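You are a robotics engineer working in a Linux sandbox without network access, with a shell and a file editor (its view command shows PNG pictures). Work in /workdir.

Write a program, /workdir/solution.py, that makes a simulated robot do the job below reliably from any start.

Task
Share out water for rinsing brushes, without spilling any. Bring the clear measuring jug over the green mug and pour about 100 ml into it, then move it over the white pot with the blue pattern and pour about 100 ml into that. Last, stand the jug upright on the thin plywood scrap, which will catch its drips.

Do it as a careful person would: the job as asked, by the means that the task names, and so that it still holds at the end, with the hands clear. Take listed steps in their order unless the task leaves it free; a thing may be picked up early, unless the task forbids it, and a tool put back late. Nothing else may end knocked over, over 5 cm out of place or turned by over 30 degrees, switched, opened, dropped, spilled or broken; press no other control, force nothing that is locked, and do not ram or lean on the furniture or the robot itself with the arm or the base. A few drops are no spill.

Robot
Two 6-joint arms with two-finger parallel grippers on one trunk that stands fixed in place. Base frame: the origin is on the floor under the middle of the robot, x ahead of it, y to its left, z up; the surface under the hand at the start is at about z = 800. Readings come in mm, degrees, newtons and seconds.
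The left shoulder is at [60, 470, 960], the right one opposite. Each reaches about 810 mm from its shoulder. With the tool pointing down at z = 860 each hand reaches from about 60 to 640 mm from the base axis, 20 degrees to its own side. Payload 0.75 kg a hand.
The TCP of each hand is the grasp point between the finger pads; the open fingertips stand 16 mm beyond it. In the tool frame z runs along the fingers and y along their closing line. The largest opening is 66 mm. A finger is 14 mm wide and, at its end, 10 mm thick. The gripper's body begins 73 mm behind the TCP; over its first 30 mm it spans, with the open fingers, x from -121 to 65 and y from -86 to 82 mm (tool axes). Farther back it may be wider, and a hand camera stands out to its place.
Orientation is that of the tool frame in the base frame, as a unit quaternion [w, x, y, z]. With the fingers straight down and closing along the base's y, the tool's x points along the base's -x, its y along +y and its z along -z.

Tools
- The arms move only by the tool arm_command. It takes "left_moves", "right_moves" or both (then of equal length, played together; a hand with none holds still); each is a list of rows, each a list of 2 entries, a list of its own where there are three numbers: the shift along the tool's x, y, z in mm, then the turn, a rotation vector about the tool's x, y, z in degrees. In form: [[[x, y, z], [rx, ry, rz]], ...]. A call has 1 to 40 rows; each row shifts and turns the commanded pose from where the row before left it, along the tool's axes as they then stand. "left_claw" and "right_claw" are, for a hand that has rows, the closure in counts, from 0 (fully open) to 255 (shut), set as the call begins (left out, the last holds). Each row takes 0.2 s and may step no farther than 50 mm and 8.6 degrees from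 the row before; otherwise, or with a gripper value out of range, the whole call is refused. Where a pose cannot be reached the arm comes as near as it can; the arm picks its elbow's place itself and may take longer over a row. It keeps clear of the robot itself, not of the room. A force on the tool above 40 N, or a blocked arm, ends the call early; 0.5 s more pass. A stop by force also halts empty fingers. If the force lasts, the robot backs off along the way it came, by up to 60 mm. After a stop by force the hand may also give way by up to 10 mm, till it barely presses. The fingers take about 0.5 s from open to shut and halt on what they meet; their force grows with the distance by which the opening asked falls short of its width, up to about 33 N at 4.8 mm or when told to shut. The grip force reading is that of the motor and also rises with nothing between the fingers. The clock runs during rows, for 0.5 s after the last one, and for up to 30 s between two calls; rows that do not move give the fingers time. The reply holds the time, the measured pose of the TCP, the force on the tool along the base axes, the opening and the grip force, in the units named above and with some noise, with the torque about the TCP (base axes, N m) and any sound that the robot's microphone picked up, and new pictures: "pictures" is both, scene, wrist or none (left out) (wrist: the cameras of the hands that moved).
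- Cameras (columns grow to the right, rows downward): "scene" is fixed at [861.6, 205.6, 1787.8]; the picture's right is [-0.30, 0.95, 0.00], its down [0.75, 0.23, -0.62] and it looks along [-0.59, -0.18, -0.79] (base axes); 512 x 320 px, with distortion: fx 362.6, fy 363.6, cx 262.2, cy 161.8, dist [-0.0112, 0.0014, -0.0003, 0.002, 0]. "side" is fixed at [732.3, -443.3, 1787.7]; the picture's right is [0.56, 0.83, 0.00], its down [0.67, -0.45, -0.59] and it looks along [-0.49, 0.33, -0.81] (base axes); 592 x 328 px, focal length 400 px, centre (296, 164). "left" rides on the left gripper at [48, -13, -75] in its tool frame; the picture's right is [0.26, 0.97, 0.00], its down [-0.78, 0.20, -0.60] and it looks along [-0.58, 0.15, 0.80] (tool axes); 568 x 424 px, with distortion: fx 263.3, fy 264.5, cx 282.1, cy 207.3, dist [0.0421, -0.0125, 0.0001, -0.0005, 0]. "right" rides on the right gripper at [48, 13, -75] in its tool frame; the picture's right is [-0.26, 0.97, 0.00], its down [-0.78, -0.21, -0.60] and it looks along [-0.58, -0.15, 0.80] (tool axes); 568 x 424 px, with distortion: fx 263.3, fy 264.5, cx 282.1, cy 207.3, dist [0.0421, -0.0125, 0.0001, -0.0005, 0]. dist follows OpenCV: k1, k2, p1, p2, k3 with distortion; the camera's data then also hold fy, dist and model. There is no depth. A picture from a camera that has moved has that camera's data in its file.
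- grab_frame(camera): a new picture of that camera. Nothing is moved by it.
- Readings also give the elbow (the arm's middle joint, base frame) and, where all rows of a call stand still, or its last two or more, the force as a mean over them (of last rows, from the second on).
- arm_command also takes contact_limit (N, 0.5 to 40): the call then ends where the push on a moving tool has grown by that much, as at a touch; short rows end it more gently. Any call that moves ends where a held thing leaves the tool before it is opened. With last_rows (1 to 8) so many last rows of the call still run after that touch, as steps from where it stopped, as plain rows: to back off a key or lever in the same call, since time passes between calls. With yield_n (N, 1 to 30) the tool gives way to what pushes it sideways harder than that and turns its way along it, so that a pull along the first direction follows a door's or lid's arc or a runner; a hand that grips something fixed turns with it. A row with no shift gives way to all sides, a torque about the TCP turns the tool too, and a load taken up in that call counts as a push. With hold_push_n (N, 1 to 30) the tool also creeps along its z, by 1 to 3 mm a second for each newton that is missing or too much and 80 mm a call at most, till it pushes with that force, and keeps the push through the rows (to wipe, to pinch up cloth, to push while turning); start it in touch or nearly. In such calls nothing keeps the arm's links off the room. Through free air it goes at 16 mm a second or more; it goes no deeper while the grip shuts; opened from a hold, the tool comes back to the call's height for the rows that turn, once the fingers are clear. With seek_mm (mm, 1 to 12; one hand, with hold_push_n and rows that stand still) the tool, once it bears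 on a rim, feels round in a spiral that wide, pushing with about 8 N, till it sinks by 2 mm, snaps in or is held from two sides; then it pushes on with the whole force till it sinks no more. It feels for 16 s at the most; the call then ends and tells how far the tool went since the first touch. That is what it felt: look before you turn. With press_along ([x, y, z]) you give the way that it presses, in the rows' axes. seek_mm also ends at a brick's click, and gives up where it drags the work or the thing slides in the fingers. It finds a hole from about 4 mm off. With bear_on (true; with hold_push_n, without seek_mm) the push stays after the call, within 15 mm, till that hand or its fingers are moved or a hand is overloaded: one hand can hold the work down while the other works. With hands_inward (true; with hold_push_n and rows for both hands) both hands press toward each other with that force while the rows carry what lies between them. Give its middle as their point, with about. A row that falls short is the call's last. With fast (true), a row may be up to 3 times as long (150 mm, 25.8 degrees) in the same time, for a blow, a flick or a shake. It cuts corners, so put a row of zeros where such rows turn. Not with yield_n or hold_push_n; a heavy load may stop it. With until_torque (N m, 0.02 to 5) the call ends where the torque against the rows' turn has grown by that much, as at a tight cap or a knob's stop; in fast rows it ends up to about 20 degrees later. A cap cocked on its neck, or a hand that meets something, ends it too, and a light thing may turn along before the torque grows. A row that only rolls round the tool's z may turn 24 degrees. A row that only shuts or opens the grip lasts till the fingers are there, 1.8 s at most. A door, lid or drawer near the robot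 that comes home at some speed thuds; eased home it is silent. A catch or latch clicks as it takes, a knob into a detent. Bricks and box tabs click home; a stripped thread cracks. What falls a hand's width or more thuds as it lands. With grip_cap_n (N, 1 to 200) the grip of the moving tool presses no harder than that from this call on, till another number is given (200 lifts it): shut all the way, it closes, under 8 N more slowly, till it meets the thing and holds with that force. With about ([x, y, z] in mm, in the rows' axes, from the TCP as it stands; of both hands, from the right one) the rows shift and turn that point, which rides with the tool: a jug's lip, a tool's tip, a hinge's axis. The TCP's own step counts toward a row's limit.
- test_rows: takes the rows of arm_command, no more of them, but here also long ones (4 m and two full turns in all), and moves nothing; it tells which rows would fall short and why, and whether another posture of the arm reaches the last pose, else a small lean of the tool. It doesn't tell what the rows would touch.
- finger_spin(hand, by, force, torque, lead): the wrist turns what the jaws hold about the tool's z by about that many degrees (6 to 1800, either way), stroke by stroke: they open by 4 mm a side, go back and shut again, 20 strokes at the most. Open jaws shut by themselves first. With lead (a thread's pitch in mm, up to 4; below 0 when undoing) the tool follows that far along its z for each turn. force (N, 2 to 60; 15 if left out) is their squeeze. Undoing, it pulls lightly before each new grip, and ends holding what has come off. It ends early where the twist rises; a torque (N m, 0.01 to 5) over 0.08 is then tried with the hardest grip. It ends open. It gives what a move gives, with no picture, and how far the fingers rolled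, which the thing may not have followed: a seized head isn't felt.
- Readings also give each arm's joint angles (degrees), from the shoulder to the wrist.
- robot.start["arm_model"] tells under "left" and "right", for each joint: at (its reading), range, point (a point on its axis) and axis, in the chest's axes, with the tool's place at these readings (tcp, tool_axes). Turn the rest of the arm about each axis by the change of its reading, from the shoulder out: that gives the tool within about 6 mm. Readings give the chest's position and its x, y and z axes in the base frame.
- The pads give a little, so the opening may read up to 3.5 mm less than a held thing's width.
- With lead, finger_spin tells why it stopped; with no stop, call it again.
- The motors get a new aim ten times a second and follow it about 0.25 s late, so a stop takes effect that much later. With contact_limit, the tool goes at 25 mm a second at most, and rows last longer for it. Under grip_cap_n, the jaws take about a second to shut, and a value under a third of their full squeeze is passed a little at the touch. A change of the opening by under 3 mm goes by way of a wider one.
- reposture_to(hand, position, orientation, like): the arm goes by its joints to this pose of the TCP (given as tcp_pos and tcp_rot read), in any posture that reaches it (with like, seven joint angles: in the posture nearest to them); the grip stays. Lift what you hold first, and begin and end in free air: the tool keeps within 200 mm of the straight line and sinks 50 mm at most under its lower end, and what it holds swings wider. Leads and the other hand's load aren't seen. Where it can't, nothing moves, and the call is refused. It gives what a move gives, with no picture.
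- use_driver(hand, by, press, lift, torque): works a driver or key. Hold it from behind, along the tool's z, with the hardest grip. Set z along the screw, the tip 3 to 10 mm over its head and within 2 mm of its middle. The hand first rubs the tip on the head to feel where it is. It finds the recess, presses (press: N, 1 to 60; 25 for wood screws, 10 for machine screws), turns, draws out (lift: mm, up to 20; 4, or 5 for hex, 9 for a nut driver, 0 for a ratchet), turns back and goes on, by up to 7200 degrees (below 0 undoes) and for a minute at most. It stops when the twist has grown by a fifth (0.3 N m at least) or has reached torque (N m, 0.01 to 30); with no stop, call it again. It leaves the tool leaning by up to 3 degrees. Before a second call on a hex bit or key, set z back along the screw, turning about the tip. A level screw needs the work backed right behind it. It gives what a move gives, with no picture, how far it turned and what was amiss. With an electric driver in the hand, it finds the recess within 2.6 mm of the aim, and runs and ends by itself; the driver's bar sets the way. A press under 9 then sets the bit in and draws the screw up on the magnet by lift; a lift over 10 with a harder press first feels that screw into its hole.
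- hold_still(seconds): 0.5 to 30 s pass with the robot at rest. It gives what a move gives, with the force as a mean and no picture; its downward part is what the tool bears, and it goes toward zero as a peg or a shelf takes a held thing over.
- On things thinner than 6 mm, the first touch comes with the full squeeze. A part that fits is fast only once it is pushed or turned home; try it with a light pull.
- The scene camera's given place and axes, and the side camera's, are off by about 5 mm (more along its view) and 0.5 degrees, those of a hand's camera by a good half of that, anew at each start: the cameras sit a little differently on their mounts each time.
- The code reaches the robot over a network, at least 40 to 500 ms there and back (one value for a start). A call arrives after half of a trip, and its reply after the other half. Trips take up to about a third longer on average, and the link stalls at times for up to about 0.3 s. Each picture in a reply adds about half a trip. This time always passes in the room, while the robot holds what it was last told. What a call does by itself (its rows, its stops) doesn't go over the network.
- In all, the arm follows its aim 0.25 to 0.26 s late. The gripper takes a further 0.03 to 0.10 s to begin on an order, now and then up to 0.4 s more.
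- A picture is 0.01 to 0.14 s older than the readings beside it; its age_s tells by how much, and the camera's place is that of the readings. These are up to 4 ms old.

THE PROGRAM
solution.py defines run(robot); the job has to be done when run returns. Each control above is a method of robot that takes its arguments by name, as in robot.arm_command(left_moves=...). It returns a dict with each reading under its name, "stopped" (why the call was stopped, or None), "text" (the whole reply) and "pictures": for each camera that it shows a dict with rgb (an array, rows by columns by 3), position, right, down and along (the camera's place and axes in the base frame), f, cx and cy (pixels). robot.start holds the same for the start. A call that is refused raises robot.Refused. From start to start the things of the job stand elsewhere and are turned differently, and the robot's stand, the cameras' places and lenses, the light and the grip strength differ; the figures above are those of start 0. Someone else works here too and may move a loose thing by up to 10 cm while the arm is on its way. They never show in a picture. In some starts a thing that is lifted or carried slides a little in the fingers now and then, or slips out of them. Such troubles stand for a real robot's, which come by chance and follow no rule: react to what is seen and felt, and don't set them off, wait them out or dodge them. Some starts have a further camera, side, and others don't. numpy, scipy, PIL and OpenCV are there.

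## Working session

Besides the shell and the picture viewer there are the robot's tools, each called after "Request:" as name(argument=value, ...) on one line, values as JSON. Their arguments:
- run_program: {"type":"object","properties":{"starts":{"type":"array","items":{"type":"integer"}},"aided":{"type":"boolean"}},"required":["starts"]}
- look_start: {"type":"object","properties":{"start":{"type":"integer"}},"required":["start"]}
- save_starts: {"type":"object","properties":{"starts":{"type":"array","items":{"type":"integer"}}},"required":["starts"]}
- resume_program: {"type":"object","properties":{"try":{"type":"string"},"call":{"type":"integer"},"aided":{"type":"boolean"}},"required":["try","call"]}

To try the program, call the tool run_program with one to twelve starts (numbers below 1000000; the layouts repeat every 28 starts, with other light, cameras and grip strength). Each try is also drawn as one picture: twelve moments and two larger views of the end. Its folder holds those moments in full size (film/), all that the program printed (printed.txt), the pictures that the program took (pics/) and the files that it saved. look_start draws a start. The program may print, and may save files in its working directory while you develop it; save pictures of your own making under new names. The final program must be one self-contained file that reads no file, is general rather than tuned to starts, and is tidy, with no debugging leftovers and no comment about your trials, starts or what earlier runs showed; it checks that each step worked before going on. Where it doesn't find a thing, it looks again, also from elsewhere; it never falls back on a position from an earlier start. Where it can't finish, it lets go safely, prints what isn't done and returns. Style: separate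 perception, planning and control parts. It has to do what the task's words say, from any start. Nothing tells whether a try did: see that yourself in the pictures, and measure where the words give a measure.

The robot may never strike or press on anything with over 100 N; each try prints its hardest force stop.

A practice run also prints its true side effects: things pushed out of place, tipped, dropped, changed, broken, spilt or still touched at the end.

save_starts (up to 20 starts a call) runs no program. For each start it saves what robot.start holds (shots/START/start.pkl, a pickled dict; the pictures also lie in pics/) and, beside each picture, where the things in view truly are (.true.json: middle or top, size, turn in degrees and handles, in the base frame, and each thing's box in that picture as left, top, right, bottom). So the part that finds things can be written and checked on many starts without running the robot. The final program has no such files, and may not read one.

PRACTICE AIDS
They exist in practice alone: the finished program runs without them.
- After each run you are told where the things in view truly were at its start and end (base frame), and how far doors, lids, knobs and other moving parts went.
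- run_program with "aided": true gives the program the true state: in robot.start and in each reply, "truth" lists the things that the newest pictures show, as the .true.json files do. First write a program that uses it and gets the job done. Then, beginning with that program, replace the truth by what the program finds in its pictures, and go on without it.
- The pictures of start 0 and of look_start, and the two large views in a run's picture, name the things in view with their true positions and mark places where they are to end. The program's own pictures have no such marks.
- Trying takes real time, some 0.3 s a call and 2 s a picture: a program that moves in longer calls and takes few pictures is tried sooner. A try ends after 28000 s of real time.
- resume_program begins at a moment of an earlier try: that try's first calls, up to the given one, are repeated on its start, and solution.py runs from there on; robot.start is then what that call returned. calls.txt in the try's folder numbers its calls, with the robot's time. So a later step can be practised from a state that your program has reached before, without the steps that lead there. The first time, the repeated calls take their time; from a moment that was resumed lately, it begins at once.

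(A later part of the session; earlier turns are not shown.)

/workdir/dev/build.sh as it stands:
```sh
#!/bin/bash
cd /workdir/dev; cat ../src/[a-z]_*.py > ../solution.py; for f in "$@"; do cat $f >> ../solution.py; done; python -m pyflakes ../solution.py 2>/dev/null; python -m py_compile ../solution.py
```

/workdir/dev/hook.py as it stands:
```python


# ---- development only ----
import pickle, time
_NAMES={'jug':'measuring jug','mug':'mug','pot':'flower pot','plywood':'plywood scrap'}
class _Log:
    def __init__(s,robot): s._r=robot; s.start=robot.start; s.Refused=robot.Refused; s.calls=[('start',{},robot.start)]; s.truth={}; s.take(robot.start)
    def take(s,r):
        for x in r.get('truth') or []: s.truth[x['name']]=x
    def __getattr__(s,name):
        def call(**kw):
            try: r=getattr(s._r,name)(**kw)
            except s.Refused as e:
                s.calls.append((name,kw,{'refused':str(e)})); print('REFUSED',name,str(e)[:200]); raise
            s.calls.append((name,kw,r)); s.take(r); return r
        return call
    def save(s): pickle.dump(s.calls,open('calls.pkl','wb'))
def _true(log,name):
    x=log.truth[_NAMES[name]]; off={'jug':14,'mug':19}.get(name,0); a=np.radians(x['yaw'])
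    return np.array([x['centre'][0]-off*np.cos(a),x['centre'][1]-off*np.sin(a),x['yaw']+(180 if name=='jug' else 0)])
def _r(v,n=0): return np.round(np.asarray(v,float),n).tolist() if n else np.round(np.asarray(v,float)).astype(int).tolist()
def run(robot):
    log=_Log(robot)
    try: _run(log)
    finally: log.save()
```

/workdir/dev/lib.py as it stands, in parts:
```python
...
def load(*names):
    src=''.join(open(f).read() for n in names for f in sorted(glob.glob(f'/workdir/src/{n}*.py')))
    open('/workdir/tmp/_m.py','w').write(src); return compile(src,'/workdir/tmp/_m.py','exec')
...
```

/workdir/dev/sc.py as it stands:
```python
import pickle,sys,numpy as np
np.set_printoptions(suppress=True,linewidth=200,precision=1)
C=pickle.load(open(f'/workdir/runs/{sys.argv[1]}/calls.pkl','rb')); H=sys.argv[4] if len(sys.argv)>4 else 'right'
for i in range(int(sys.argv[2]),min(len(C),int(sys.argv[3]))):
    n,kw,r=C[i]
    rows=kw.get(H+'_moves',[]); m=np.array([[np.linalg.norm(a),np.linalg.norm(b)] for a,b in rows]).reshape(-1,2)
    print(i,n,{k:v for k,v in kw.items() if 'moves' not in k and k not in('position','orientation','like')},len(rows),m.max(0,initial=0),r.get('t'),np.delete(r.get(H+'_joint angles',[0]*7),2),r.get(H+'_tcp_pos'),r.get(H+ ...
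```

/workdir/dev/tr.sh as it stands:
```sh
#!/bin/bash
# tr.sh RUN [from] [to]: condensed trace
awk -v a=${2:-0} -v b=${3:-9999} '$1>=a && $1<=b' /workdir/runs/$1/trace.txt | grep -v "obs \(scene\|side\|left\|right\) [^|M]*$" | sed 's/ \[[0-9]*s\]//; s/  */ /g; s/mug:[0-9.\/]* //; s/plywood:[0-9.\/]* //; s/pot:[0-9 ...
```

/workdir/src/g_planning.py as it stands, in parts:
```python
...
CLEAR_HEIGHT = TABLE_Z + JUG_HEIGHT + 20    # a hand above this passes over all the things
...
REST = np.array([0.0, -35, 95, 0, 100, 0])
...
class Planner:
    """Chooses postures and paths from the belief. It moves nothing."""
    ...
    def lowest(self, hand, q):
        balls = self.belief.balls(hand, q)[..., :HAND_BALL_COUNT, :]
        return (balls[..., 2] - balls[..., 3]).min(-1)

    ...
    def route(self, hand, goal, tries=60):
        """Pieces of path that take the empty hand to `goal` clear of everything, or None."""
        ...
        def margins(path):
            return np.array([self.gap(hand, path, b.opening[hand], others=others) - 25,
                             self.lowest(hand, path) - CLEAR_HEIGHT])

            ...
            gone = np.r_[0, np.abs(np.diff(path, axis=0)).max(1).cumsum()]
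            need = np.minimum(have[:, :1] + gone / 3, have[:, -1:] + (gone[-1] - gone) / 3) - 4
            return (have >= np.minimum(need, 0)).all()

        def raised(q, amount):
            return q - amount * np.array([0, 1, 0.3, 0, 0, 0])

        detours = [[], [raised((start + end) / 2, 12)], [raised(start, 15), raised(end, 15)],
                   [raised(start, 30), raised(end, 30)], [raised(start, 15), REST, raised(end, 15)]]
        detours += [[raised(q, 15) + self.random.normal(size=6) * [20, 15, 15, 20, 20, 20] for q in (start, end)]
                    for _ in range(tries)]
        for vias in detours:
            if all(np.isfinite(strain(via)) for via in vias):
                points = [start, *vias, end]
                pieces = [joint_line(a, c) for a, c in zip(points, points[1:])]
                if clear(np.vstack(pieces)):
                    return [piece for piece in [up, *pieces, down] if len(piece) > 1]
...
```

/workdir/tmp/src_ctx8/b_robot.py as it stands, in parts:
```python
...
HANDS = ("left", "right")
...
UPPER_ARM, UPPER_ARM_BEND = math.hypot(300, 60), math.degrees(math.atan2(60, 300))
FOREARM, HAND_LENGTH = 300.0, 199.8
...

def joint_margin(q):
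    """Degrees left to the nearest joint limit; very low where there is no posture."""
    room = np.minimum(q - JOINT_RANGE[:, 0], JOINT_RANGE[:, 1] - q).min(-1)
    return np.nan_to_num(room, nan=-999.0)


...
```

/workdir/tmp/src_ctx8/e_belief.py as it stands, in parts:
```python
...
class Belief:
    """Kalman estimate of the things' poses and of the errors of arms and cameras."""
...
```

```bash
cd /workdir; dev/tr.sh 042_start128 268 300 | cut -c1-180; cd dev; python sc.py 042_start128 271 284 left | cut -c1-220; python - <<'E'
import pickle,numpy as np
np.set_printoptions(suppress=True,linewidth=200,precision=1)
C=pickle.load(open('/workdir/runs/042_start128/calls.pkl','rb'))
for i in range(273,280):
    n,kw,r=C[i]; print(i,n,{k:np.array(v) for k,v in kw.items() if 'moves' not in k},r.get('text','')[:400].replace('\n',' | '))
E
```

```text
 269 t= 671 post(left,[jug],f) -> True
 270 obs left jug:0.74/119 | lean 1.9 slid [1, 0, 2, -10, 1, -5]
 270 water 101
 271 t= 678 next_leg([],[[331.4,-58.3],[361.7,-84.6],[361.6,4.5]],rHw1#held,f) -> Leg(rHw1#held,[],[331, 201, 806, 120],plywood)
 271 t= 678 set_down([331, 201, 806, 120]) !! Trouble: the left arm was stopped: it fell short
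 271 t= 678 carry(a(6, 6)) -> 0
 273 t= 693 arrive(a(6, 6),plywood) !! Trouble: the left arm was stopped: it fell short
 273 t= 693 post(left,[jug,plywood],f,a(6, 6)) !! Trouble: the left arm was stopped: it fell short
 276 t= 699 next_leg([],[[331.4,-58.3],[361.7,-84.6],[361.6,4.5]],rHw1#held,f) -> Leg(rHw1#held,[],[360, 5, 800, 60],spot)
 276 t= 699 set_down([360, 5, 800, 60])
 276 t= 699 carry(a(6, 6)) -> 0
 278 t= 708 arrive(a(6, 6),mug)
 278 t= 708 post(left,[jug,mug],f,a(6, 6)) -> True
 279 obs left jug:0.77/115 MISSED pot
 281 obs side jug:0.92/102 | lean 3.1 slid [0, 2, 1, -5, 2, -3]
 282 t= 713 lower([360, 5, 800, 60],mug)
 285 obs side jug:0.95/105 | lean 0.9 slid [0, -1, 0, 0, 0, -1]
 289 t= 729 let_go(rHw1#held-nopour)
 291 t= 735 inspect(jug) -> True
 291 t= 735 post(left,[jug],f) -> True
 295 t= 746 next_leg([],[[331.4,-58.3],[361.7,-84.6],[361.6,4.5]],None,f) -> Leg(lHw-1#3,[],[331, 201, 806, 60],plywood)
 295 t= 746 pick_up(lHw-1#3) slide=[0, 0, 3, 0, 1, -2] w=9.1
 295 t= 746 sight_jug(lHw-1#3) -> True
 295 t= 746 post(left,[jug],f) -> True
 297 t= 752 draw_near(lHw-1#3) -> True
271 arm_command {} 24 [37.4  6.8] 685.5 [  0.5 -35.5  95.7  -0.6  99.8   0.7] [262.8, 470.1, 1200.6] [7.6, -2.4, 9.5] 65.8  
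272 arm_command {} 0 [0. 0.] 692.7 [  0.4 -35.6  95.8  -0.6  99.9   0.7] [262.0, 470.4, 1199.6] [5.6, -1.5, 4.2] 65.8  
273 arm_command {} 9 [25.1  4.8] 696.6 [  9.  -50.8  90.9  -6.2 100.4   6.5] [186.6, 471.1, 1271.9] [3.5, -1.0, -4.7] 65.8  
274 arm_command {} 14 [35.6  5.8] 697.7 [ 12.9 -50.8  91.3  -8.2 100.4   9. ] [187.4, 469.5, 1270.2] [1.1, -1.5, 9.9] 65.8  
275 reposture_to {'hand': 'left'} 0 [0. 0.] 698.8 [ 12.2 -50.8  91.3  -7.7 100.5   8.5] [187.0, 469.2, 1269.7] [1.0, -0.5, -8.5] 65.8  
276 arm_command {} 9 [25.9  4.7] 702.3 [ -0.6 -34.6  94.9   0.4  99.9  -0.6] [267.0, 470.7, 1201.2] [-1.6, -2.3, 2.1] 65.8  
277 arm_command {} 0 [0. 0.] 707.5 [ -0.6 -34.5  95.    0.4  99.9  -0.6] [267.1, 470.8, 1200.5] [-1.7, -1.5, -0.7] 65.8  
278 arm_command {} 14 [33.9  4.9] 711.6 [ 38.8 -26.3 120.6  28.   52.4  25.8] [271.3, 205.1, 1083.9] [0.8, 1.5, 7.2] 65.8  
279 arm_command {'pictures': 'wrist'} 1 [0. 0.] 712.6 [ 38.8 -26.3 120.7  28.   52.4  25.8] [271.2, 205.1, 1083.7] [0.3, 1.9, 6.1] 65.8  
280 grab_frame {'camera': 'scene'} 0 [0. 0.] None [0 0 0 0 0 0] None None None  
281 grab_frame {'camera': 'side'} 0 [0. 0.] None [0 0 0 0 0 0] None None None  
282 arm_command {} 0 [0. 0.] 719.1 [ 38.9 -26.2 120.8  28.   52.3  25.8] [270.9, 204.8, 1082.7] [-0.8, 2.7, 2.9] 65.8  
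283 arm_command {'pictures': 'wrist'} 1 [0. 0.] 720.0 [ 38.9 -26.2 120.8  28.   52.3  25.8] [270.8, 204.8, 1082.5] [-0.7, 2.1, 2.2] 65.8  
273 arm_command {} t: 696.6 | left_tcp_pos: [186.6, 471.1, 1271.9] | left_tcp_rot: [0.341, -0.007, 0.94, 0.0] | left_contact_force: [3.5, -1.0, -4.7] | left_mean force: [3.23, 0.08, -6.77] | left_moment: [-0.04, -0.42, -0.13] | left_grip_width: 65.8 | left_grip_force: 0.0 | left_joint angles: [9.0, -50.8, 0.0, 90.9, -6.2, 100.4, 6.5] | left_elbow: [-130.8, 498.1, 1196.8] | right_tcp_pos: [370.3, 117.6, 1043.7] | right_tcp_rot: [0.487, -0
274 arm_command {} t: 697.7 | left_tcp_pos: [187.4, 469.5, 1270.2] | left_tcp_rot: [0.34, -0.005, 0.94, -0.003] | left_contact_force: [1.1, -1.5, 9.9] | left_moment: [0.07, 0.47, 0.13] | left_grip_width: 65.8 | left_grip_force: 0.0 | left_joint angles: [12.9, -50.8, 0.0, 91.3, -8.2, 100.4, 9.0] | left_elbow: [-127.7, 513.9, 1196.1] | left hand out of reach, approached as far as the arm can: row 1 (row 1: the arm can't take that pose 
275 reposture_to {'hand': array('left', dtype='<U4'), 'position': array([ 186.8,  469.8, 1272.1]), 'orientation': array([ 0.3, -0. ,  0.9, -0. ]), 'like': array([ 12.9, -51. ,   0. ,  91.1,  -8.2, 100.4,   9. ])} t: 698.8 | left_tcp_pos: [187.0, 469.2, 1269.7] | left_tcp_rot: [0.339, -0.003, 0.941, -0.002] | left_contact_force: [1.0, -0.5, -8.5] | left_moment: [-0.01, -0.45, 0.1] | left_grip_width: 65.8 | left_grip_force: 0.1 | left_joint angles: [12.2, -50.8, 0.0, 91.3, -7.7, 100.5, 8.5] | left_elbow: [-131.9, 508.6, 1195.5] | right_tcp_pos: [370.5, 117.6, 1043.8] | right_tcp_rot: [0.487, -0.16, 0.841, 0.17] | right_contact_fo
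276 arm_command {} t: 702.3 | left_tcp_pos: [267.0, 470.7, 1201.2] | left_tcp_rot: [0.172, 0.001, 0.985, -0.002] | left_contact_force: [-1.6, -2.3, 2.1] | left_mean force: [-1.36, -2.26, 4.6] | left_moment: [0.07, -0.06, 0.1] | left_grip_width: 65.8 | left_grip_force: 0.0 | left_joint angles: [-0.6, -34.6, 0.0, 94.9, 0.4, 99.9, -0.6] | left_elbow: [-60.3, 470.0, 1239.9] | right_tcp_pos: [370.5, 117.8, 1043.6] | right_tcp_rot: [0.487, -0.
277 arm_command {} t: 707.5 | left_tcp_pos: [267.1, 470.8, 1200.5] | left_tcp_rot: [0.17, 0.001, 0.985, -0.002] | left_contact_force: [-1.7, -1.5, -0.7] | left_mean force: [-2.26, -1.03, -0.04] | left_moment: [0.05, -0.02, 0.05] | left_grip_width: 65.8 | left_grip_force: 0.0 | left_joint angles: [-0.6, -34.5, 0.0, 95.0, 0.4, 99.9, -0.6] | left_elbow: [-60.3, 470.0, 1239.9] | right_tcp_pos: [305.3, -75.7, 1026.4] | right_tcp_rot: [0.496, 
278 arm_command {} t: 711.6 | left_tcp_pos: [271.3, 205.1, 1083.9] | left_tcp_rot: [0.114, 0.018, 0.934, -0.339] | left_contact_force: [0.8, 1.5, 7.2] | left_mean force: [1.06, 1.85, 6.63] | left_moment: [0.34, 0.26, -0.24] | left_grip_width: 65.8 | left_grip_force: 0.1 | left_joint angles: [38.8, -26.3, 0.0, 120.6, 28.0, 52.4, 25.8] | left_elbow: [1.1, 519.2, 1253.1] | right_tcp_pos: [304.7, -76.3, 1027.0] | right_tcp_rot: [0.495, 0.272
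279 arm_command {'pictures': array('wrist', dtype='<U5')} t: 712.6 | left_tcp_pos: [271.2, 205.1, 1083.7] | left_tcp_rot: [0.114, 0.018, 0.934, -0.339] | left_contact_force: [0.3, 1.9, 6.1] | left_mean force: [0.65, 2.68, 6.22] | left_moment: [0.32, 0.28, -0.24] | left_grip_width: 65.8 | left_grip_force: 0.0 | left_joint angles: [38.8, -26.3, 0.0, 120.7, 28.0, 52.4, 25.8] | left_elbow: [1.1, 519.2, 1253.1] | right_tcp_pos: [304.6, -76.4, 1027.1] | right_tcp_rot: [0.495, 0.272
```

```bash
cd /workdir; python - <<'E'
p='src/b_robot.py'; s=open(p).read()
def rep(a,b):
    global s
    assert s.count(a)==1,a
    s=s.replace(a,b)
rep('''def joint_margin(q):''','''def wrist_reach(q):
    """Distance of the wrist ahead of the shoulder's upright axis. On that axis, a pose does not fix the joints."""
    upper_arm, forearm = np.radians(q[..., 1] + UPPER_ARM_BEND), np.radians(q[..., 1] + q[..., 2])
    return UPPER_ARM * np.sin(upper_arm) + FOREARM * np.sin(forearm)


def joint_margin(q):''')
open(p,'w').write(s)
E
cd dev; cat > rt.py <<'E'
from p1 import *
import os
from multiprocessing import Pool
def load(st):
    b=Belief()
    for k,v in st.items(): setattr(b,k,v.copy() if hasattr(v,'copy') else v)
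    return b
def one(d):
    S=pickle.load(open(d+'/shots.pkl','rb')); out=[]
    for s in S:
        if s['kind']!='obs' or s['name'] not in HANDS: continue
        b=load(s['state']); h=s['name']; q=b.joints[h].copy()
        if len(b.anchor)<4: continue
        P=Planner(b); r=P.route(h,REST)
        out.append((float(wrist_reach(q)), -999 if r is None else float(wrist_reach(np.vstack(r)).min())))
    return out
if __name__=='__main__':
    with Pool(2) as p: R=np.array(sum(p.map(one,sorted(glob.glob('/workdir/runs/04[12]_start*'))),[]))
    print(len(R),'none',(R[:,1]==-999).sum(),'start reach',np.sort(R[:,0])[:10].round(),'min reach',np.sort(R[R[:,1]>-999,1])[:25].round())
E
OMP_NUM_THREADS=1 python rt.py
```

```text
931 none 0 start reach [115. 126. 127. 127. 127. 127. 128. 128. 128. 128.] min reach [  4.   4. 115. 126. 127. 127. 127. 127. 128. 128. 128. 128. 129. 129.
 129. 129. 129. 129. 129. 129. 129. 129. 130. 130. 130.]
```

```bash
cd /workdir; python - <<'E'
p='src/g_planning.py'; s=open(p).read()
def rep(a,b):
    global s
    assert s.count(a)==1,a
    s=s.replace(a,b)
rep('''                             self.lowest(hand, path) - CLEAR_HEIGHT])''','''                             self.lowest(hand, path) - CLEAR_HEIGHT, wrist_reach(path) - 50])''')
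rep('''                   [raised(start, 30), raised(end, 30)], [raised(start, 15), REST, raised(end, 15)]]''',
'''                   [raised(start, 30), raised(end, 30)], [raised(start, 15), REST, raised(end, 15)],
                   [raised(start, 15)], [raised(end, 15)]]''')
open(p,'w').write(s)
E
cd dev; OMP_NUM_THREADS=1 python rt.py; python - <<'E'
import pickle,glob,numpy as np
exec(open('/workdir/src/a_geometry.py').read()); exec(open('/workdir/src/b_robot.py').read())
R=[]
for d in glob.glob('/workdir/shots/*/start.pkl'):
    s=pickle.load(open(d,'rb'))
    R+=[float(wrist_reach(np.delete(np.array(s[h+'_joint angles']),2))) for h in HANDS]
print(np.sort(R)[:10].round(),len(R))
E
```

```text
931 none 0 start reach [115. 126. 127. 127. 127. 127. 128. 128. 128. 128.] min reach [115. 126. 127. 127. 127. 127. 128. 128. 128. 128. 129. 129. 129. 129.
 129. 129. 129. 129. 129. 129. 130. 130. 130. 130. 130.]
[242. 242. 242. 242. 243. 243. 243. 305. 327. 329.] 80
```

```bash
cd /workdir/dev; cat > mv.py <<'E'
from p1 import *
import os
for d in sorted(glob.glob('/workdir/runs/0*_start*')):
    if not os.path.exists(d+'/shots.pkl') or os.path.basename(d)[:3] in('037','038') or os.path.basename(d)[:3]<sys.argv[1]: continue
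    try: S=pickle.load(open(d+'/shots.pkl','rb'))
    except Exception: continue
    last={}
    for s in S:
        if s['kind']!='obs' or 'after' not in s: continue
        st=s['after']
        for n,a in st['anchor'].items():
            if n=='jug' and st['holder']: last.pop(n,None); continue
            p=a[:2,3]
            if n in last and math.dist(p,last[n][0])>30 and s['call']>12: print(os.path.basename(d),n,'moved',np.round(p-last[n][0]),'found at call',s['call'],s['name'],'last well seen',last[n][1],'held' if st['holder'] else '',st['volume'] and round(st['volume']))
            good=n in s['seen'] and s['seen'][n][0]>0.7
            last[n]=(p,s['call'] if good or n not in last else last[n][1])
E
python mv.py 020; cat ../src/d_picture.py
```

```text
# =============================================================================
# Perception
# =============================================================================

FEATURE_MIX = np.array([[-0.55, 0, 1], [-0.5, 1, -0.5], [0, 0, 1], [1, 0, 0], [0.5, -1, 0.5]], np.float32)
FEATURE_STEP = np.array([4.0, 6.0, 16.0, 24.0, 2.8])     # a plain edge in each feature
FINGER_OUTLINE = np.array([[x, y, z] for z, half, inner, outer in ((18, 8, -1, 5), (-55, 33, 4, 40))
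                           for x in (-half, half) for y in (inner, outer)], float)


class Picture:
    """One camera picture with its lens model and colour features."""

    def __init__(self, name, data):
        self.name = name
        self.rgb = data["rgb"]
        u, _, v = np.linalg.svd(np.array([data["right"], data["down"], data["along"]]).T)
        self.stated_pose = shift(*data["position"])
        self.stated_pose[:3, :3] = u @ v
        self.focal = np.array([data["f"], data.get("fy", data["f"])], float)
        self.centre = np.array([data["cx"], data["cy"]], float)
        self.distortion = np.array(data.get("dist", np.zeros(5)), float)
        smooth = cv2.GaussianBlur(self.rgb.astype(np.float32), (0, 0), 0.7)
        self.features = np.ascontiguousarray(smooth @ FEATURE_MIX.T / FEATURE_STEP, np.float32)
        self.blue = smooth[..., 2]
        self.open = np.zeros(self.rgb.shape[:2], np.uint8)
        self.open[3:-3, 3:-3] = 1
        soft = cv2.GaussianBlur(self.features, (0, 0), 1.0)
        slope = np.stack([cv2.Sobel(soft, cv2.CV_32F, *d) / 3 for d in ((1, 0), (0, 1))], -1)
        self.slope = slope / (np.linalg.norm(slope, axis=-1, keepdims=True) + 0.5)

    def project(self, points):
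        """Pixels of points given in the camera's frame; NaN behind or far beside it."""
        depth = np.where(points[..., 2] > 5, points[..., 2], np.nan)
        x, y = points[..., 0] / depth, points[..., 1] / depth
        r = np.minimum(x * x + y * y, 2.5)
        k1, k2, p1, p2, k3 = self.distortion
        bent = np.stack([x * k + 2 * p1 * x * y + p2 * (r + 2 * x * x),
                         y * k + p1 * (r + 2 * y * y) + 2 * p2 * x * y], -1)
        return bent * self.focal + self.centre

    def hide(self, points):
        """Mask out the convex body with these corners (camera frame)."""
        pixels = self.project(points)
        pixels = np.clip(pixels[np.isfinite(pixels).all(1)], -4000, 4000)
        if len(pixels) > 2:
            cv2.fillConvexPoly(self.open, cv2.convexHull(pixels.astype(np.int32)), 0)

    def shows(self, pixels):
        height, width = self.open.shape
        p = np.nan_to_num(pixels, nan=-1.0)
        return self.open[np.clip(p[..., 1], 0, height - 1).astype(int),
                         np.clip(p[..., 0], 0, width - 1).astype(int)] > 0

    def sample(self, image, pixels):
        p = np.nan_to_num(pixels, nan=-9.0).astype(np.float32)
        return cv2.remap(image, p[..., 0], p[..., 1], cv2.INTER_LINEAR, borderMode=cv2.BORDER_REPLICATE)

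    def trace(self, edges, pose):
        """Pixels and inward normals of model edges whose owner has `pose` in the camera's frame."""
        points = edges[:, :3]
        pixels = self.project(apply(pose, points))
        along = unit(self.project(apply(pose, points + 0.2 * edges[:, 3:6])) - pixels)
        inward = self.project(apply(pose, points + 0.2 * edges[:, 6:9])) - pixels
        normal = np.stack([-along[:, 1], along[:, 0]], -1)
        return pixels, normal * np.sign((normal * inward).sum(1, keepdims=True))

    def agreement(self, view, moves):
        """How well (0..1) each edge point matches the picture after each move (n x 2, pixels)."""
        height, width = self.open.shape
        x, y = (np.rint(view.pixels[:, k:k + 1] + moves[:, k]).astype(np.int32) for k in (0, 1))
        index = np.clip(y, 0, height - 1) * width + np.clip(x, 0, width - 1)
        slope = self.slope.reshape(-1, 2)[index * len(FEATURE_MIX) + view.edges[:, 9:].astype(np.int32)]
        match = slope[..., 0] * view.normal[:, :1] + slope[..., 1] * view.normal[:, 1:]
        return np.maximum(match, 0) ** 3 * self.open.ravel()[index]

    def darkness(self, pixels):
        """0..1: how dark it is at each pixel. The clear jug shows only against the dark."""
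        height, width = self.open.shape
        p = np.clip(np.nan_to_num(pixels), 0, [width - 1, height - 1]).round().astype(int)
        return np.clip((150 - self.blue[p[:, 1], p[:, 0]]) / 75, 0.1, 1)

    def steps(self, pixels, normal, feature, reach):
        """Offsets along each normal, and how much the feature rises there."""
        offsets = np.arange(-reach - 1, reach + 1.01, 0.5)
        line = pixels[:, None] + offsets[:, None] * normal[:, None]
        beside = 1.5 * normal[:, None, ::-1] * [1, -1]
        level = sum(self.sample(self.features, line + k * beside) for k in (-1, 0, 1)) / 3
        level = level[np.arange(len(pixels)), :, feature.astype(int)]
        return offsets[2:-2], level[:, 4:] - level[:, :-4]

    def nearest_edges(self, pixels, normal, feature, spread):
        """For each model point the offset to the likeliest edge, and that edge's weight.

        From close by, the water shows as a second edge just inside the jug's wall: the outer one counts.
        """
        offsets, rise = self.steps(pixels, normal, feature, max(3, round(3 * spread)) + 2)
        peak = np.zeros(rise.shape, bool)
        peak[:, 1:-1] = (rise[:, 1:-1] > rise[:, :-2]) & (rise[:, 1:-1] >= rise[:, 2:])
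        strength = peak * np.tanh(np.maximum(rise - 0.25, 0))
        if self.name in HANDS:
            outside = np.max([np.pad(strength, ((0, 0), (k, 0)))[:, :-k] for k in range(3, 10)], 0)
            strength *= 1 - outside * (feature == CLEAR)[:, None]
        score = strength * np.exp(-0.5 * (offsets / spread / 1.5) ** 2)
        rows, best = np.arange(len(pixels)), np.clip(score.argmax(1), 1, len(offsets) - 2)
        a, b, c = (rise[rows, best + k] for k in (-1, 0, 1))
        fine = np.clip(0.5 * (a - c) / (a - 2 * b + c - 1e-9), -1, 1)
        return offsets[best] + 0.5 * fine, score[rows, best]

    def edge_motion(self, edges, pose, normal):
        """How far each edge point moves along its normal per unit twist of its owner."""
        points = edges[:, :3]
        seen = apply(pose, points)
        pull = normal * self.focal / seen[:, 2:]
        pull = np.column_stack([pull, -(pull * seen[:, :2]).sum(1) / seen[:, 2]]) @ pose[:3, :3]
        return np.hstack([np.radians(np.cross(points, pull)), pull])Traceback (most recent call last):
  File "/workdir/dev/mv.py", line 14, in <module>
    if n in last and math.dist(p,last[n][0])>30 and s['call']>12: print(os.path.basename(d),n,'moved',np.round(p-last[n][0]),'found at call',s['call'],s['name'],'last well seen',last[n][1],'held' if st['holder'] else '',st['volume'] and round(st['volume']))
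                                                                                                                                                                                                                            ~~^^^^^^^^^^
KeyError: 'volume'
```

```bash
cd /workdir/dev; sed -i "s/st\['volume'\] and round(st\['volume'\])/round(st.get('volume') or 0)/" mv.py; python mv.py 020 | cut -c1-140
```

```text
021_start3 jug moved [ 80. 112.] found at call 47 right last well seen 44  0
021_start3 jug moved [ -76. -112.] found at call 57 right last well seen 44  0
021_start3 jug moved [112. -96.] found at call 71 right last well seen 59  0
021_start3 jug moved [-44. 184.] found at call 80 right last well seen 59  0
021_start3 jug moved [ 0. 76.] found at call 87 left last well seen 59  0
021_start3 jug moved [ -68. -164.] found at call 96 right last well seen 59  0
021_start3 jug moved [ 108. -516.] found at call 110 right last well seen 104  0
021_start3 jug moved [-40.  48.] found at call 117 right last well seen 104  0
021_start3 jug moved [ -4. 100.] found at call 124 right last well seen 104  0
021_start3 jug moved [-64. 368.] found at call 132 right last well seen 104  0
021_start3 jug moved [72. 84.] found at call 146 right last well seen 140  0
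021_start3 jug moved [-68. -77.] found at call 151 left last well seen 140  0
021_start3 jug moved [ 64. 361.] found at call 161 left last well seen 157  0
021_start3 jug moved [   4. -192.] found at call 166 left last well seen 157  0
021_start3 jug moved [ -72. -172.] found at call 183 right last well seen 157  0
021_start3 jug moved [  60. -516.] found at call 197 right last well seen 185  0
021_start3 jug moved [-360.  996.] found at call 208 left last well seen 185  0
021_start3 jug moved [ 192. -188.] found at call 213 left last well seen 185  0
033_start71 jug moved [-33.  30.] found at call 192 right last well seen 176  290
035_start83 pot moved [-9. 54.] found at call 90 left last well seen 17 held 183
040_start111 pot moved [-34.  62.] found at call 37 scene last well seen 17  300
042_start125 pot moved [-31. -59.] found at call 32 scene last well seen 19  302
042_start135 pot moved [75. 58.] found at call 35 scene last well seen 18  301
```

```bash
cd /workdir; dev/build.sh hook.py y1.py
```

```text
(no output)
```

Request:
run_program(starts=[140,141,142,143,144,145,146,147,148,150,151,139])

```text
start 140: the program ran to its end; ended at 291 s after 122 calls; force stops 0; side effects: none; picture: runs/043_start140/film.png
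truly, at the start (base frame, mm): measuring jug middle [461.0, -144.0, 872.0], turned -28.0 degrees; mug middle [299.0, -4.0, 847.0], turned 93.0 degrees; flower pot middle [378.0, -413.0, 863.0], turned -159.0 degrees; plywood scrap middle [312.0, 184.0, 803.0], turned 150.0 degrees; spray bottle middle [516.0, 665.0, 935.0], turned -80.0 degrees; sponge middle [526.0, 490.0, 816.0]; sanding block middle [526.0, 385.0, 815.0], turned -172.0 degrees
truly, at the end (base frame, mm): measuring jug middle [324.0, 182.0, 878.0], turned -16.0 degrees; mug middle [299.0, -4.0, 847.0], turned 93.0 degrees; flower pot middle [378.0, -413.0, 863.0], turned -159.0 degrees; plywood scrap middle [312.0, 184.0, 803.0], turned 150.0 degrees; spray bottle middle [516.0, 665.0, 935.0], turned -80.0 degrees
truly, parts that move: measuring tape hook slides from 0 (shut) to 50 (open) mm: 50 at the start, 50 to 50 on the way, 50 at the end; measuring tape slides from 0 (shut) to 50 (open) mm: 50 at the start, 44 to 50 on the way, 44 at the end; tape release button slides from 0 (shut) to 3 (open) mm: -0 at the start, -0 to -0 on the way, -0 at the end
The mug has had about 98 ml.
The pot has had about 107 ml.
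The jug stands on the plywood.
DBG t 290.6 calls 123 cpu 36

start 141: the program ran to its end; ended at 336 s after 144 calls; force stops 0; side effects: none; picture: runs/043_start141/film.png
truly, at the start (base frame, mm): measuring jug middle [456.0, -185.0, 872.0], turned 104.0 degrees; mug middle [504.0, 59.0, 847.0], turned -69.0 degrees; flower pot middle [416.0, -515.0, 863.0], turned 177.0 degrees; plywood scrap middle [336.0, 112.0, 803.0], turned 89.0 degrees; spray bottle middle [590.0, 630.0, 935.0], turned -80.0 degrees; sponge middle [600.0, 456.0, 816.0]; sanding block middle [600.0, 351.0, 815.0], turned -172.0 degrees; glue bottle middle [690.0, 651.0, 887.0], turned -170.0 degrees; beeswax block middle [710.0, 541.0, 811.0], turned -168.0 degrees
truly, at the end (base frame, mm): measuring jug middle [325.0, 108.0, 878.0], turned -151.0 degrees; mug middle [504.0, 59.0, 847.0], turned -69.0 degrees; flower pot middle [416.0, -515.0, 863.0], turned 177.0 degrees; plywood scrap middle [336.0, 112.0, 803.0], turned 89.0 degrees
truly, parts that move: measuring tape slides from 0 (shut) to 50 (open) mm: 50 at the start, 44 to 50 on the way, 50 at the end; measuring tape hook slides from 0 (shut) to 50 (open) mm: 50 at the start, 50 to 50 on the way, 50 at the end; spray bottle trigger turns from 0 (shut) to 20 (open) degrees: -0 at the start, -0 to -0 on the way, -0 at the end
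The mug has had about 96 ml.
The pot has had about 102 ml.
The jug stands on the plywood.
DBG t 336.0 calls 145 cpu 38

start 142: the program ran to its end; ended at 705 s after 277 calls; force stops 0; side effects: none; picture: runs/043_start142/film.png
truly, at the start (base frame, mm): measuring jug middle [462.0, -87.0, 872.0], turned 121.0 degrees; mug middle [421.0, 134.0, 847.0], turned -80.0 degrees; flower pot middle [377.0, -433.0, 863.0], turned 90.0 degrees; plywood scrap middle [298.0, 170.0, 803.0], turned -90.0 degrees
truly, at the end (base frame, mm): measuring jug middle [286.0, 161.0, 878.0], turned -150.0 degrees; mug middle [421.0, 134.0, 847.0], turned -80.0 degrees; flower pot middle [377.0, -433.0, 863.0], turned 90.0 degrees; plywood scrap middle [298.0, 170.0, 803.0], turned -90.0 degrees
truly, parts that move: measuring tape slides from 0 (shut) to 50 (open) mm: 50 at the start, 44 to 50 on the way, 50 at the end; measuring tape hook slides from 0 (shut) to 50 (open) mm: 50 at the start, 50 to 50 on the way, 50 at the end; spray bottle trigger turns from 0 (shut) to 20 (open) degrees: -0 at the start, -0 to -0 on the way, -0 at the end
Trying again, because the jug cannot be tipped over the mug as it is held now.
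The mug has had about 100 ml.
The pot has had about 102 ml.
The jug stands on the plywood.
DBG t 705.4 calls 278 cpu 69

start 143: the program ran to its end; ended at 656 s after 275 calls; force stops 0; side effects: none; picture: runs/043_start143/film.png
truly, at the start (base frame, mm): measuring jug middle [515.0, -109.0, 872.0], turned 46.0 degrees; mug middle [411.0, 53.0, 847.0], turned 5.0 degrees; flower pot middle [510.0, -333.0, 863.0], turned 99.0 degrees; plywood scrap middle [431.0, 253.0, 803.0], turned -179.0 degrees
truly, at the end (base frame, mm): measuring jug middle [416.0, 249.0, 878.0], turned -180.0 degrees; mug middle [411.0, 53.0, 847.0], turned 5.0 degrees; flower pot middle [510.0, -333.0, 863.0], turned 99.0 degrees; plywood scrap middle [431.0, 253.0, 803.0], turned -179.0 degrees
truly, parts that move: measuring tape hook slides from 0 (shut) to 50 (open) mm: 50 at the start, 50 to 50 on the way, 50 at the end; measuring tape slides from 0 (shut) to 50 (open) mm: 50 at the start, 44 to 50 on the way, 50 at the end; tape release button slides from 0 (shut) to 3 (open) mm: -0 at the start, -0 to -0 on the way, -0 at the end
The mug has had about 92 ml.
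The pot has had about 93 ml.
The jug stands on the plywood.
DBG t 656.2 calls 276 cpu 51

start 144: the program ran to its end; ended at 447 s after 185 calls; force stops 0; side effects: none; picture: runs/043_start144/film.png
truly, at the start (base frame, mm): measuring jug middle [452.0, -61.0, 872.0], turned 163.0 degrees; mug middle [435.0, 119.0, 847.0], turned -77.0 degrees; flower pot middle [514.0, -278.0, 863.0], turned -146.0 degrees; plywood scrap middle [386.0, 325.0, 803.0], turned 30.0 degrees
truly, at the end (base frame, mm): measuring jug middle [376.0, 319.0, 878.0], turned -165.0 degrees; mug middle [435.0, 119.0, 847.0], turned -77.0 degrees; flower pot middle [514.0, -278.0, 863.0], turned -146.0 degrees; plywood scrap middle [386.0, 325.0, 803.0], turned 30.0 degrees
truly, parts that move: measuring tape hook slides from 0 (shut) to 50 (open) mm: 50 at the start, 50 to 50 on the way, 50 at the end; measuring tape slides from 0 (shut) to 50 (open) mm: 50 at the start, 44 to 50 on the way, 50 at the end; tape release button slides from 0 (shut) to 3 (open) mm: -0 at the start, -0 to -0 on the way, -0 at the end
The mug has had about 97 ml.
The pot has had about 95 ml.
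The jug stands on the plywood.
DBG t 446.5 calls 186 cpu 39

start 145: the program ran to its end; ended at 511 s after 197 calls; force stops 0; side effects: none; picture: runs/043_start145/film.png
truly, at the start (base frame, mm): measuring jug middle [446.0, -126.0, 872.0], turned -68.0 degrees; mug middle [428.0, 132.0, 847.0], turned 92.0 degrees; flower pot middle [298.0, -395.0, 863.0], turned 77.0 degrees; plywood scrap middle [274.0, 67.0, 803.0], turned 86.0 degrees; spray bottle trigger middle [533.0, 675.0, 1025.0], turned to -0.0 degrees (shut 0.0, open 20.0); spray bottle middle [540.0, 639.0, 935.0], turned -80.0 degrees; sponge middle [550.0, 465.0, 816.0]; sanding block middle [550.0, 360.0, 815.0], turned -172.0 degrees
truly, at the end (base frame, mm): measuring jug middle [280.0, 59.0, 878.0], turned -60.0 degrees; mug middle [428.0, 132.0, 847.0], turned 92.0 degrees; flower pot middle [298.0, -395.0, 863.0], turned 77.0 degrees; plywood scrap middle [274.0, 67.0, 803.0], turned 86.0 degrees
truly, parts that move: spray bottle trigger turns from 0 (shut) to 20 (open) degrees: -0 at the start, -0 to -0 on the way, -0 at the end; measuring tape slides from 0 (shut) to 50 (open) mm: 50 at the start, 44 to 50 on the way, 44 at the end; measuring tape hook slides from 0 (shut) to 50 (open) mm: 50 at the start, 50 to 50 on the way, 50 at the end
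The mug has had about 95 ml.
The pot has had about 109 ml.
The jug stands on the plywood.
DBG t 510.8 calls 198 cpu 49

start 146: the program ran to its end; ended at 526 s after 219 calls; force stops 0; side effects: none; picture: runs/043_start146/film.png
truly, at the start (base frame, mm): measuring jug middle [393.0, -169.0, 872.0], turned -125.0 degrees; mug middle [500.0, 182.0, 847.0], turned 113.0 degrees; flower pot middle [502.0, -383.0, 863.0], turned -177.0 degrees; plywood scrap middle [313.0, 163.0, 803.0], turned 114.0 degrees
truly, at the end (base frame, mm): measuring jug middle [322.0, 154.0, 878.0], turned -60.0 degrees; mug middle [500.0, 182.0, 847.0], turned 113.0 degrees; flower pot middle [502.0, -383.0, 863.0], turned -177.0 degrees; plywood scrap middle [313.0, 163.0, 803.0], turned 114.0 degrees
truly, parts that move: measuring tape slides from 0 (shut) to 50 (open) mm: 50 at the start, 44 to 50 on the way, 50 at the end; measuring tape hook slides from 0 (shut) to 50 (open) mm: 50 at the start, 50 to 50 on the way, 50 at the end; tape release button slides from 0 (shut) to 3 (open) mm: -0 at the start, -0 to -0 on the way, -0 at the end
The mug has had about 96 ml.
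The pot has had about 99 ml.
The jug stands on the plywood.
DBG t 526.1 calls 220 cpu 57

start 147: the program ran to its end; ended at 451 s after 177 calls; force stops 0; side effects: none; picture: runs/043_start147/film.png
truly, at the start (base frame, mm): measuring jug middle [336.0, -74.0, 872.0], turned 148.0 degrees; mug middle [364.0, 106.0, 847.0], turned -98.0 degrees; flower pot middle [483.0, -357.0, 863.0], turned 147.0 degrees; plywood scrap middle [398.0, 290.0, 803.0], turned -45.0 degrees
truly, at the end (base frame, mm): measuring jug middle [386.0, 286.0, 878.0], turned -179.0 degrees; mug middle [364.0, 106.0, 847.0], turned -98.0 degrees; flower pot middle [483.0, -357.0, 863.0], turned 147.0 degrees; plywood scrap middle [398.0, 290.0, 803.0], turned -45.0 degrees
truly, parts that move: measuring tape slides from 0 (shut) to 50 (open) mm: 50 at the start, 44 to 50 on the way, 50 at the end; measuring tape hook slides from 0 (shut) to 50 (open) mm: 50 at the start, 50 to 50 on the way, 50 at the end
The mug has had about 97 ml.
The pot has had about 110 ml.
The jug stands on the plywood.
DBG t 450.9 calls 178 cpu 41

start 148: the program ran to its end; ended at 570 s after 219 calls; force stops 0; side effects: none; picture: runs/043_start148/film.png
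truly, at the start (base frame, mm): measuring jug middle [444.0, -99.0, 872.0], turned -141.0 degrees; mug middle [496.0, 207.0, 847.0], turned -153.0 degrees; flower pot middle [464.0, -382.0, 863.0], turned -158.0 degrees; plywood scrap middle [310.0, 145.0, 803.0], turned -75.0 degrees
truly, at the end (base frame, mm): measuring jug middle [314.0, 131.0, 878.0], turned -75.0 degrees; mug middle [496.0, 207.0, 847.0], turned -153.0 degrees; flower pot middle [464.0, -382.0, 863.0], turned -158.0 degrees; plywood scrap middle [310.0, 145.0, 803.0], turned -75.0 degrees
truly, parts that move: measuring tape slides from 0 (shut) to 50 (open) mm: 50 at the start, 44 to 50 on the way, 50 at the end; measuring tape hook slides from 0 (shut) to 50 (open) mm: 50 at the start, 50 to 50 on the way, 50 at the end
The mug has had about 92 ml.
The pot has had about 95 ml.
The jug stands on the plywood.
DBG t 570.1 calls 220 cpu 52

start 150: the program ran to its end; ended at 445 s after 171 calls; force stops 0; side effects: none; picture: runs/043_start150/film.png
truly, at the start (base frame, mm): measuring jug middle [552.0, -117.0, 872.0], turned 164.0 degrees; mug middle [497.0, 45.0, 847.0], turned 162.0 degrees; flower pot middle [433.0, -325.0, 863.0], turned -120.0 degrees; plywood scrap middle [348.0, 159.0, 803.0], turned -91.0 degrees
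truly, at the end (base frame, mm): measuring jug middle [352.0, 144.0, 878.0], turned -75.0 degrees; mug middle [497.0, 45.0, 847.0], turned 162.0 degrees; flower pot middle [433.0, -325.0, 863.0], turned -120.0 degrees; plywood scrap middle [348.0, 159.0, 803.0], turned -91.0 degrees
truly, parts that move: measuring tape hook slides from 0 (shut) to 50 (open) mm: 50 at the start, 50 to 50 on the way, 50 at the end; measuring tape slides from 0 (shut) to 50 (open) mm: 50 at the start, 44 to 50 on the way, 50 at the end
The mug has had about 92 ml.
The pot has had about 99 ml.
The jug stands on the plywood.
DBG t 444.8 calls 172 cpu 44

start 151: the program ran to its end; ended at 521 s after 213 calls; force stops 0; side effects: none; picture: runs/043_start151/film.png
truly, at the start (base frame, mm): measuring jug middle [309.0, -61.0, 872.0], turned 100.0 degrees; mug middle [511.0, 73.0, 847.0], turned -50.0 degrees; flower pot middle [517.0, -347.0, 863.0], turned 82.0 degrees; plywood scrap middle [324.0, 154.0, 803.0], turned -65.0 degrees
truly, at the end (base frame, mm): measuring jug middle [336.0, 139.0, 878.0], turned -60.0 degrees; mug middle [511.0, 73.0, 847.0], turned -50.0 degrees; flower pot middle [517.0, -347.0, 863.0], turned 82.0 degrees; plywood scrap middle [324.0, 154.0, 803.0], turned -65.0 degrees
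truly, parts that move: measuring tape slides from 0 (shut) to 50 (open) mm: 50 at the start, 44 to 50 on the way, 50 at the end; measuring tape hook slides from 0 (shut) to 50 (open) mm: 50 at the start, 50 to 50 on the way, 50 at the end; tape release button slides from 0 (shut) to 3 (open) mm: -0 at the start, -0 to -0 on the way, -0 at the end
The mug has had about 98 ml.
The pot has had about 94 ml.
The jug stands on the plywood.
DBG t 521.4 calls 214 cpu 53

start 139: the program ran to its end; ended at 372 s after 139 calls; force stops 0; side effects: none; picture: runs/043_start139/film.png
truly, at the start (base frame, mm): measuring jug middle [454.0, -163.0, 872.0], turned 171.0 degrees; mug middle [487.0, 29.0, 847.0], turned 125.0 degrees; flower pot middle [517.0, -397.0, 863.0], turned 81.0 degrees; plywood scrap middle [305.0, 80.0, 803.0], turned 100.0 degrees; spray bottle middle [590.0, 637.0, 935.0], turned -80.0 degrees; sponge middle [600.0, 463.0, 816.0]; sanding block middle [600.0, 358.0, 815.0], turned -172.0 degrees; glue bottle middle [690.0, 658.0, 887.0], turned -170.0 degrees
truly, at the end (base frame, mm): measuring jug middle [295.0, 73.0, 878.0], turned -150.0 degrees; mug middle [487.0, 29.0, 847.0], turned 125.0 degrees; flower pot middle [517.0, -397.0, 863.0], turned 81.0 degrees; plywood scrap middle [305.0, 80.0, 803.0], turned 100.0 degrees
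truly, parts that move: measuring tape hook slides from 0 (shut) to 50 (open) mm: 50 at the start, 50 to 50 on the way, 50 at the end; measuring tape slides from 0 (shut) to 50 (open) mm: 50 at the start, 44 to 50 on the way, 50 at the end; spray bottle trigger turns from 0 (shut) to 20 (open) degrees: -0 at the start, -0 to -0 on the way, -0 at the end; tape release button slides from 0 (shut) to 3 (open) mm: -0 at the start, -0 to -0 on the way, -0 at the end
The mug has had about 98 ml.
The pot has had about 105 ml.
The jug stands on the plywood.
DBG t 372.1 calls 140 cpu 43
```

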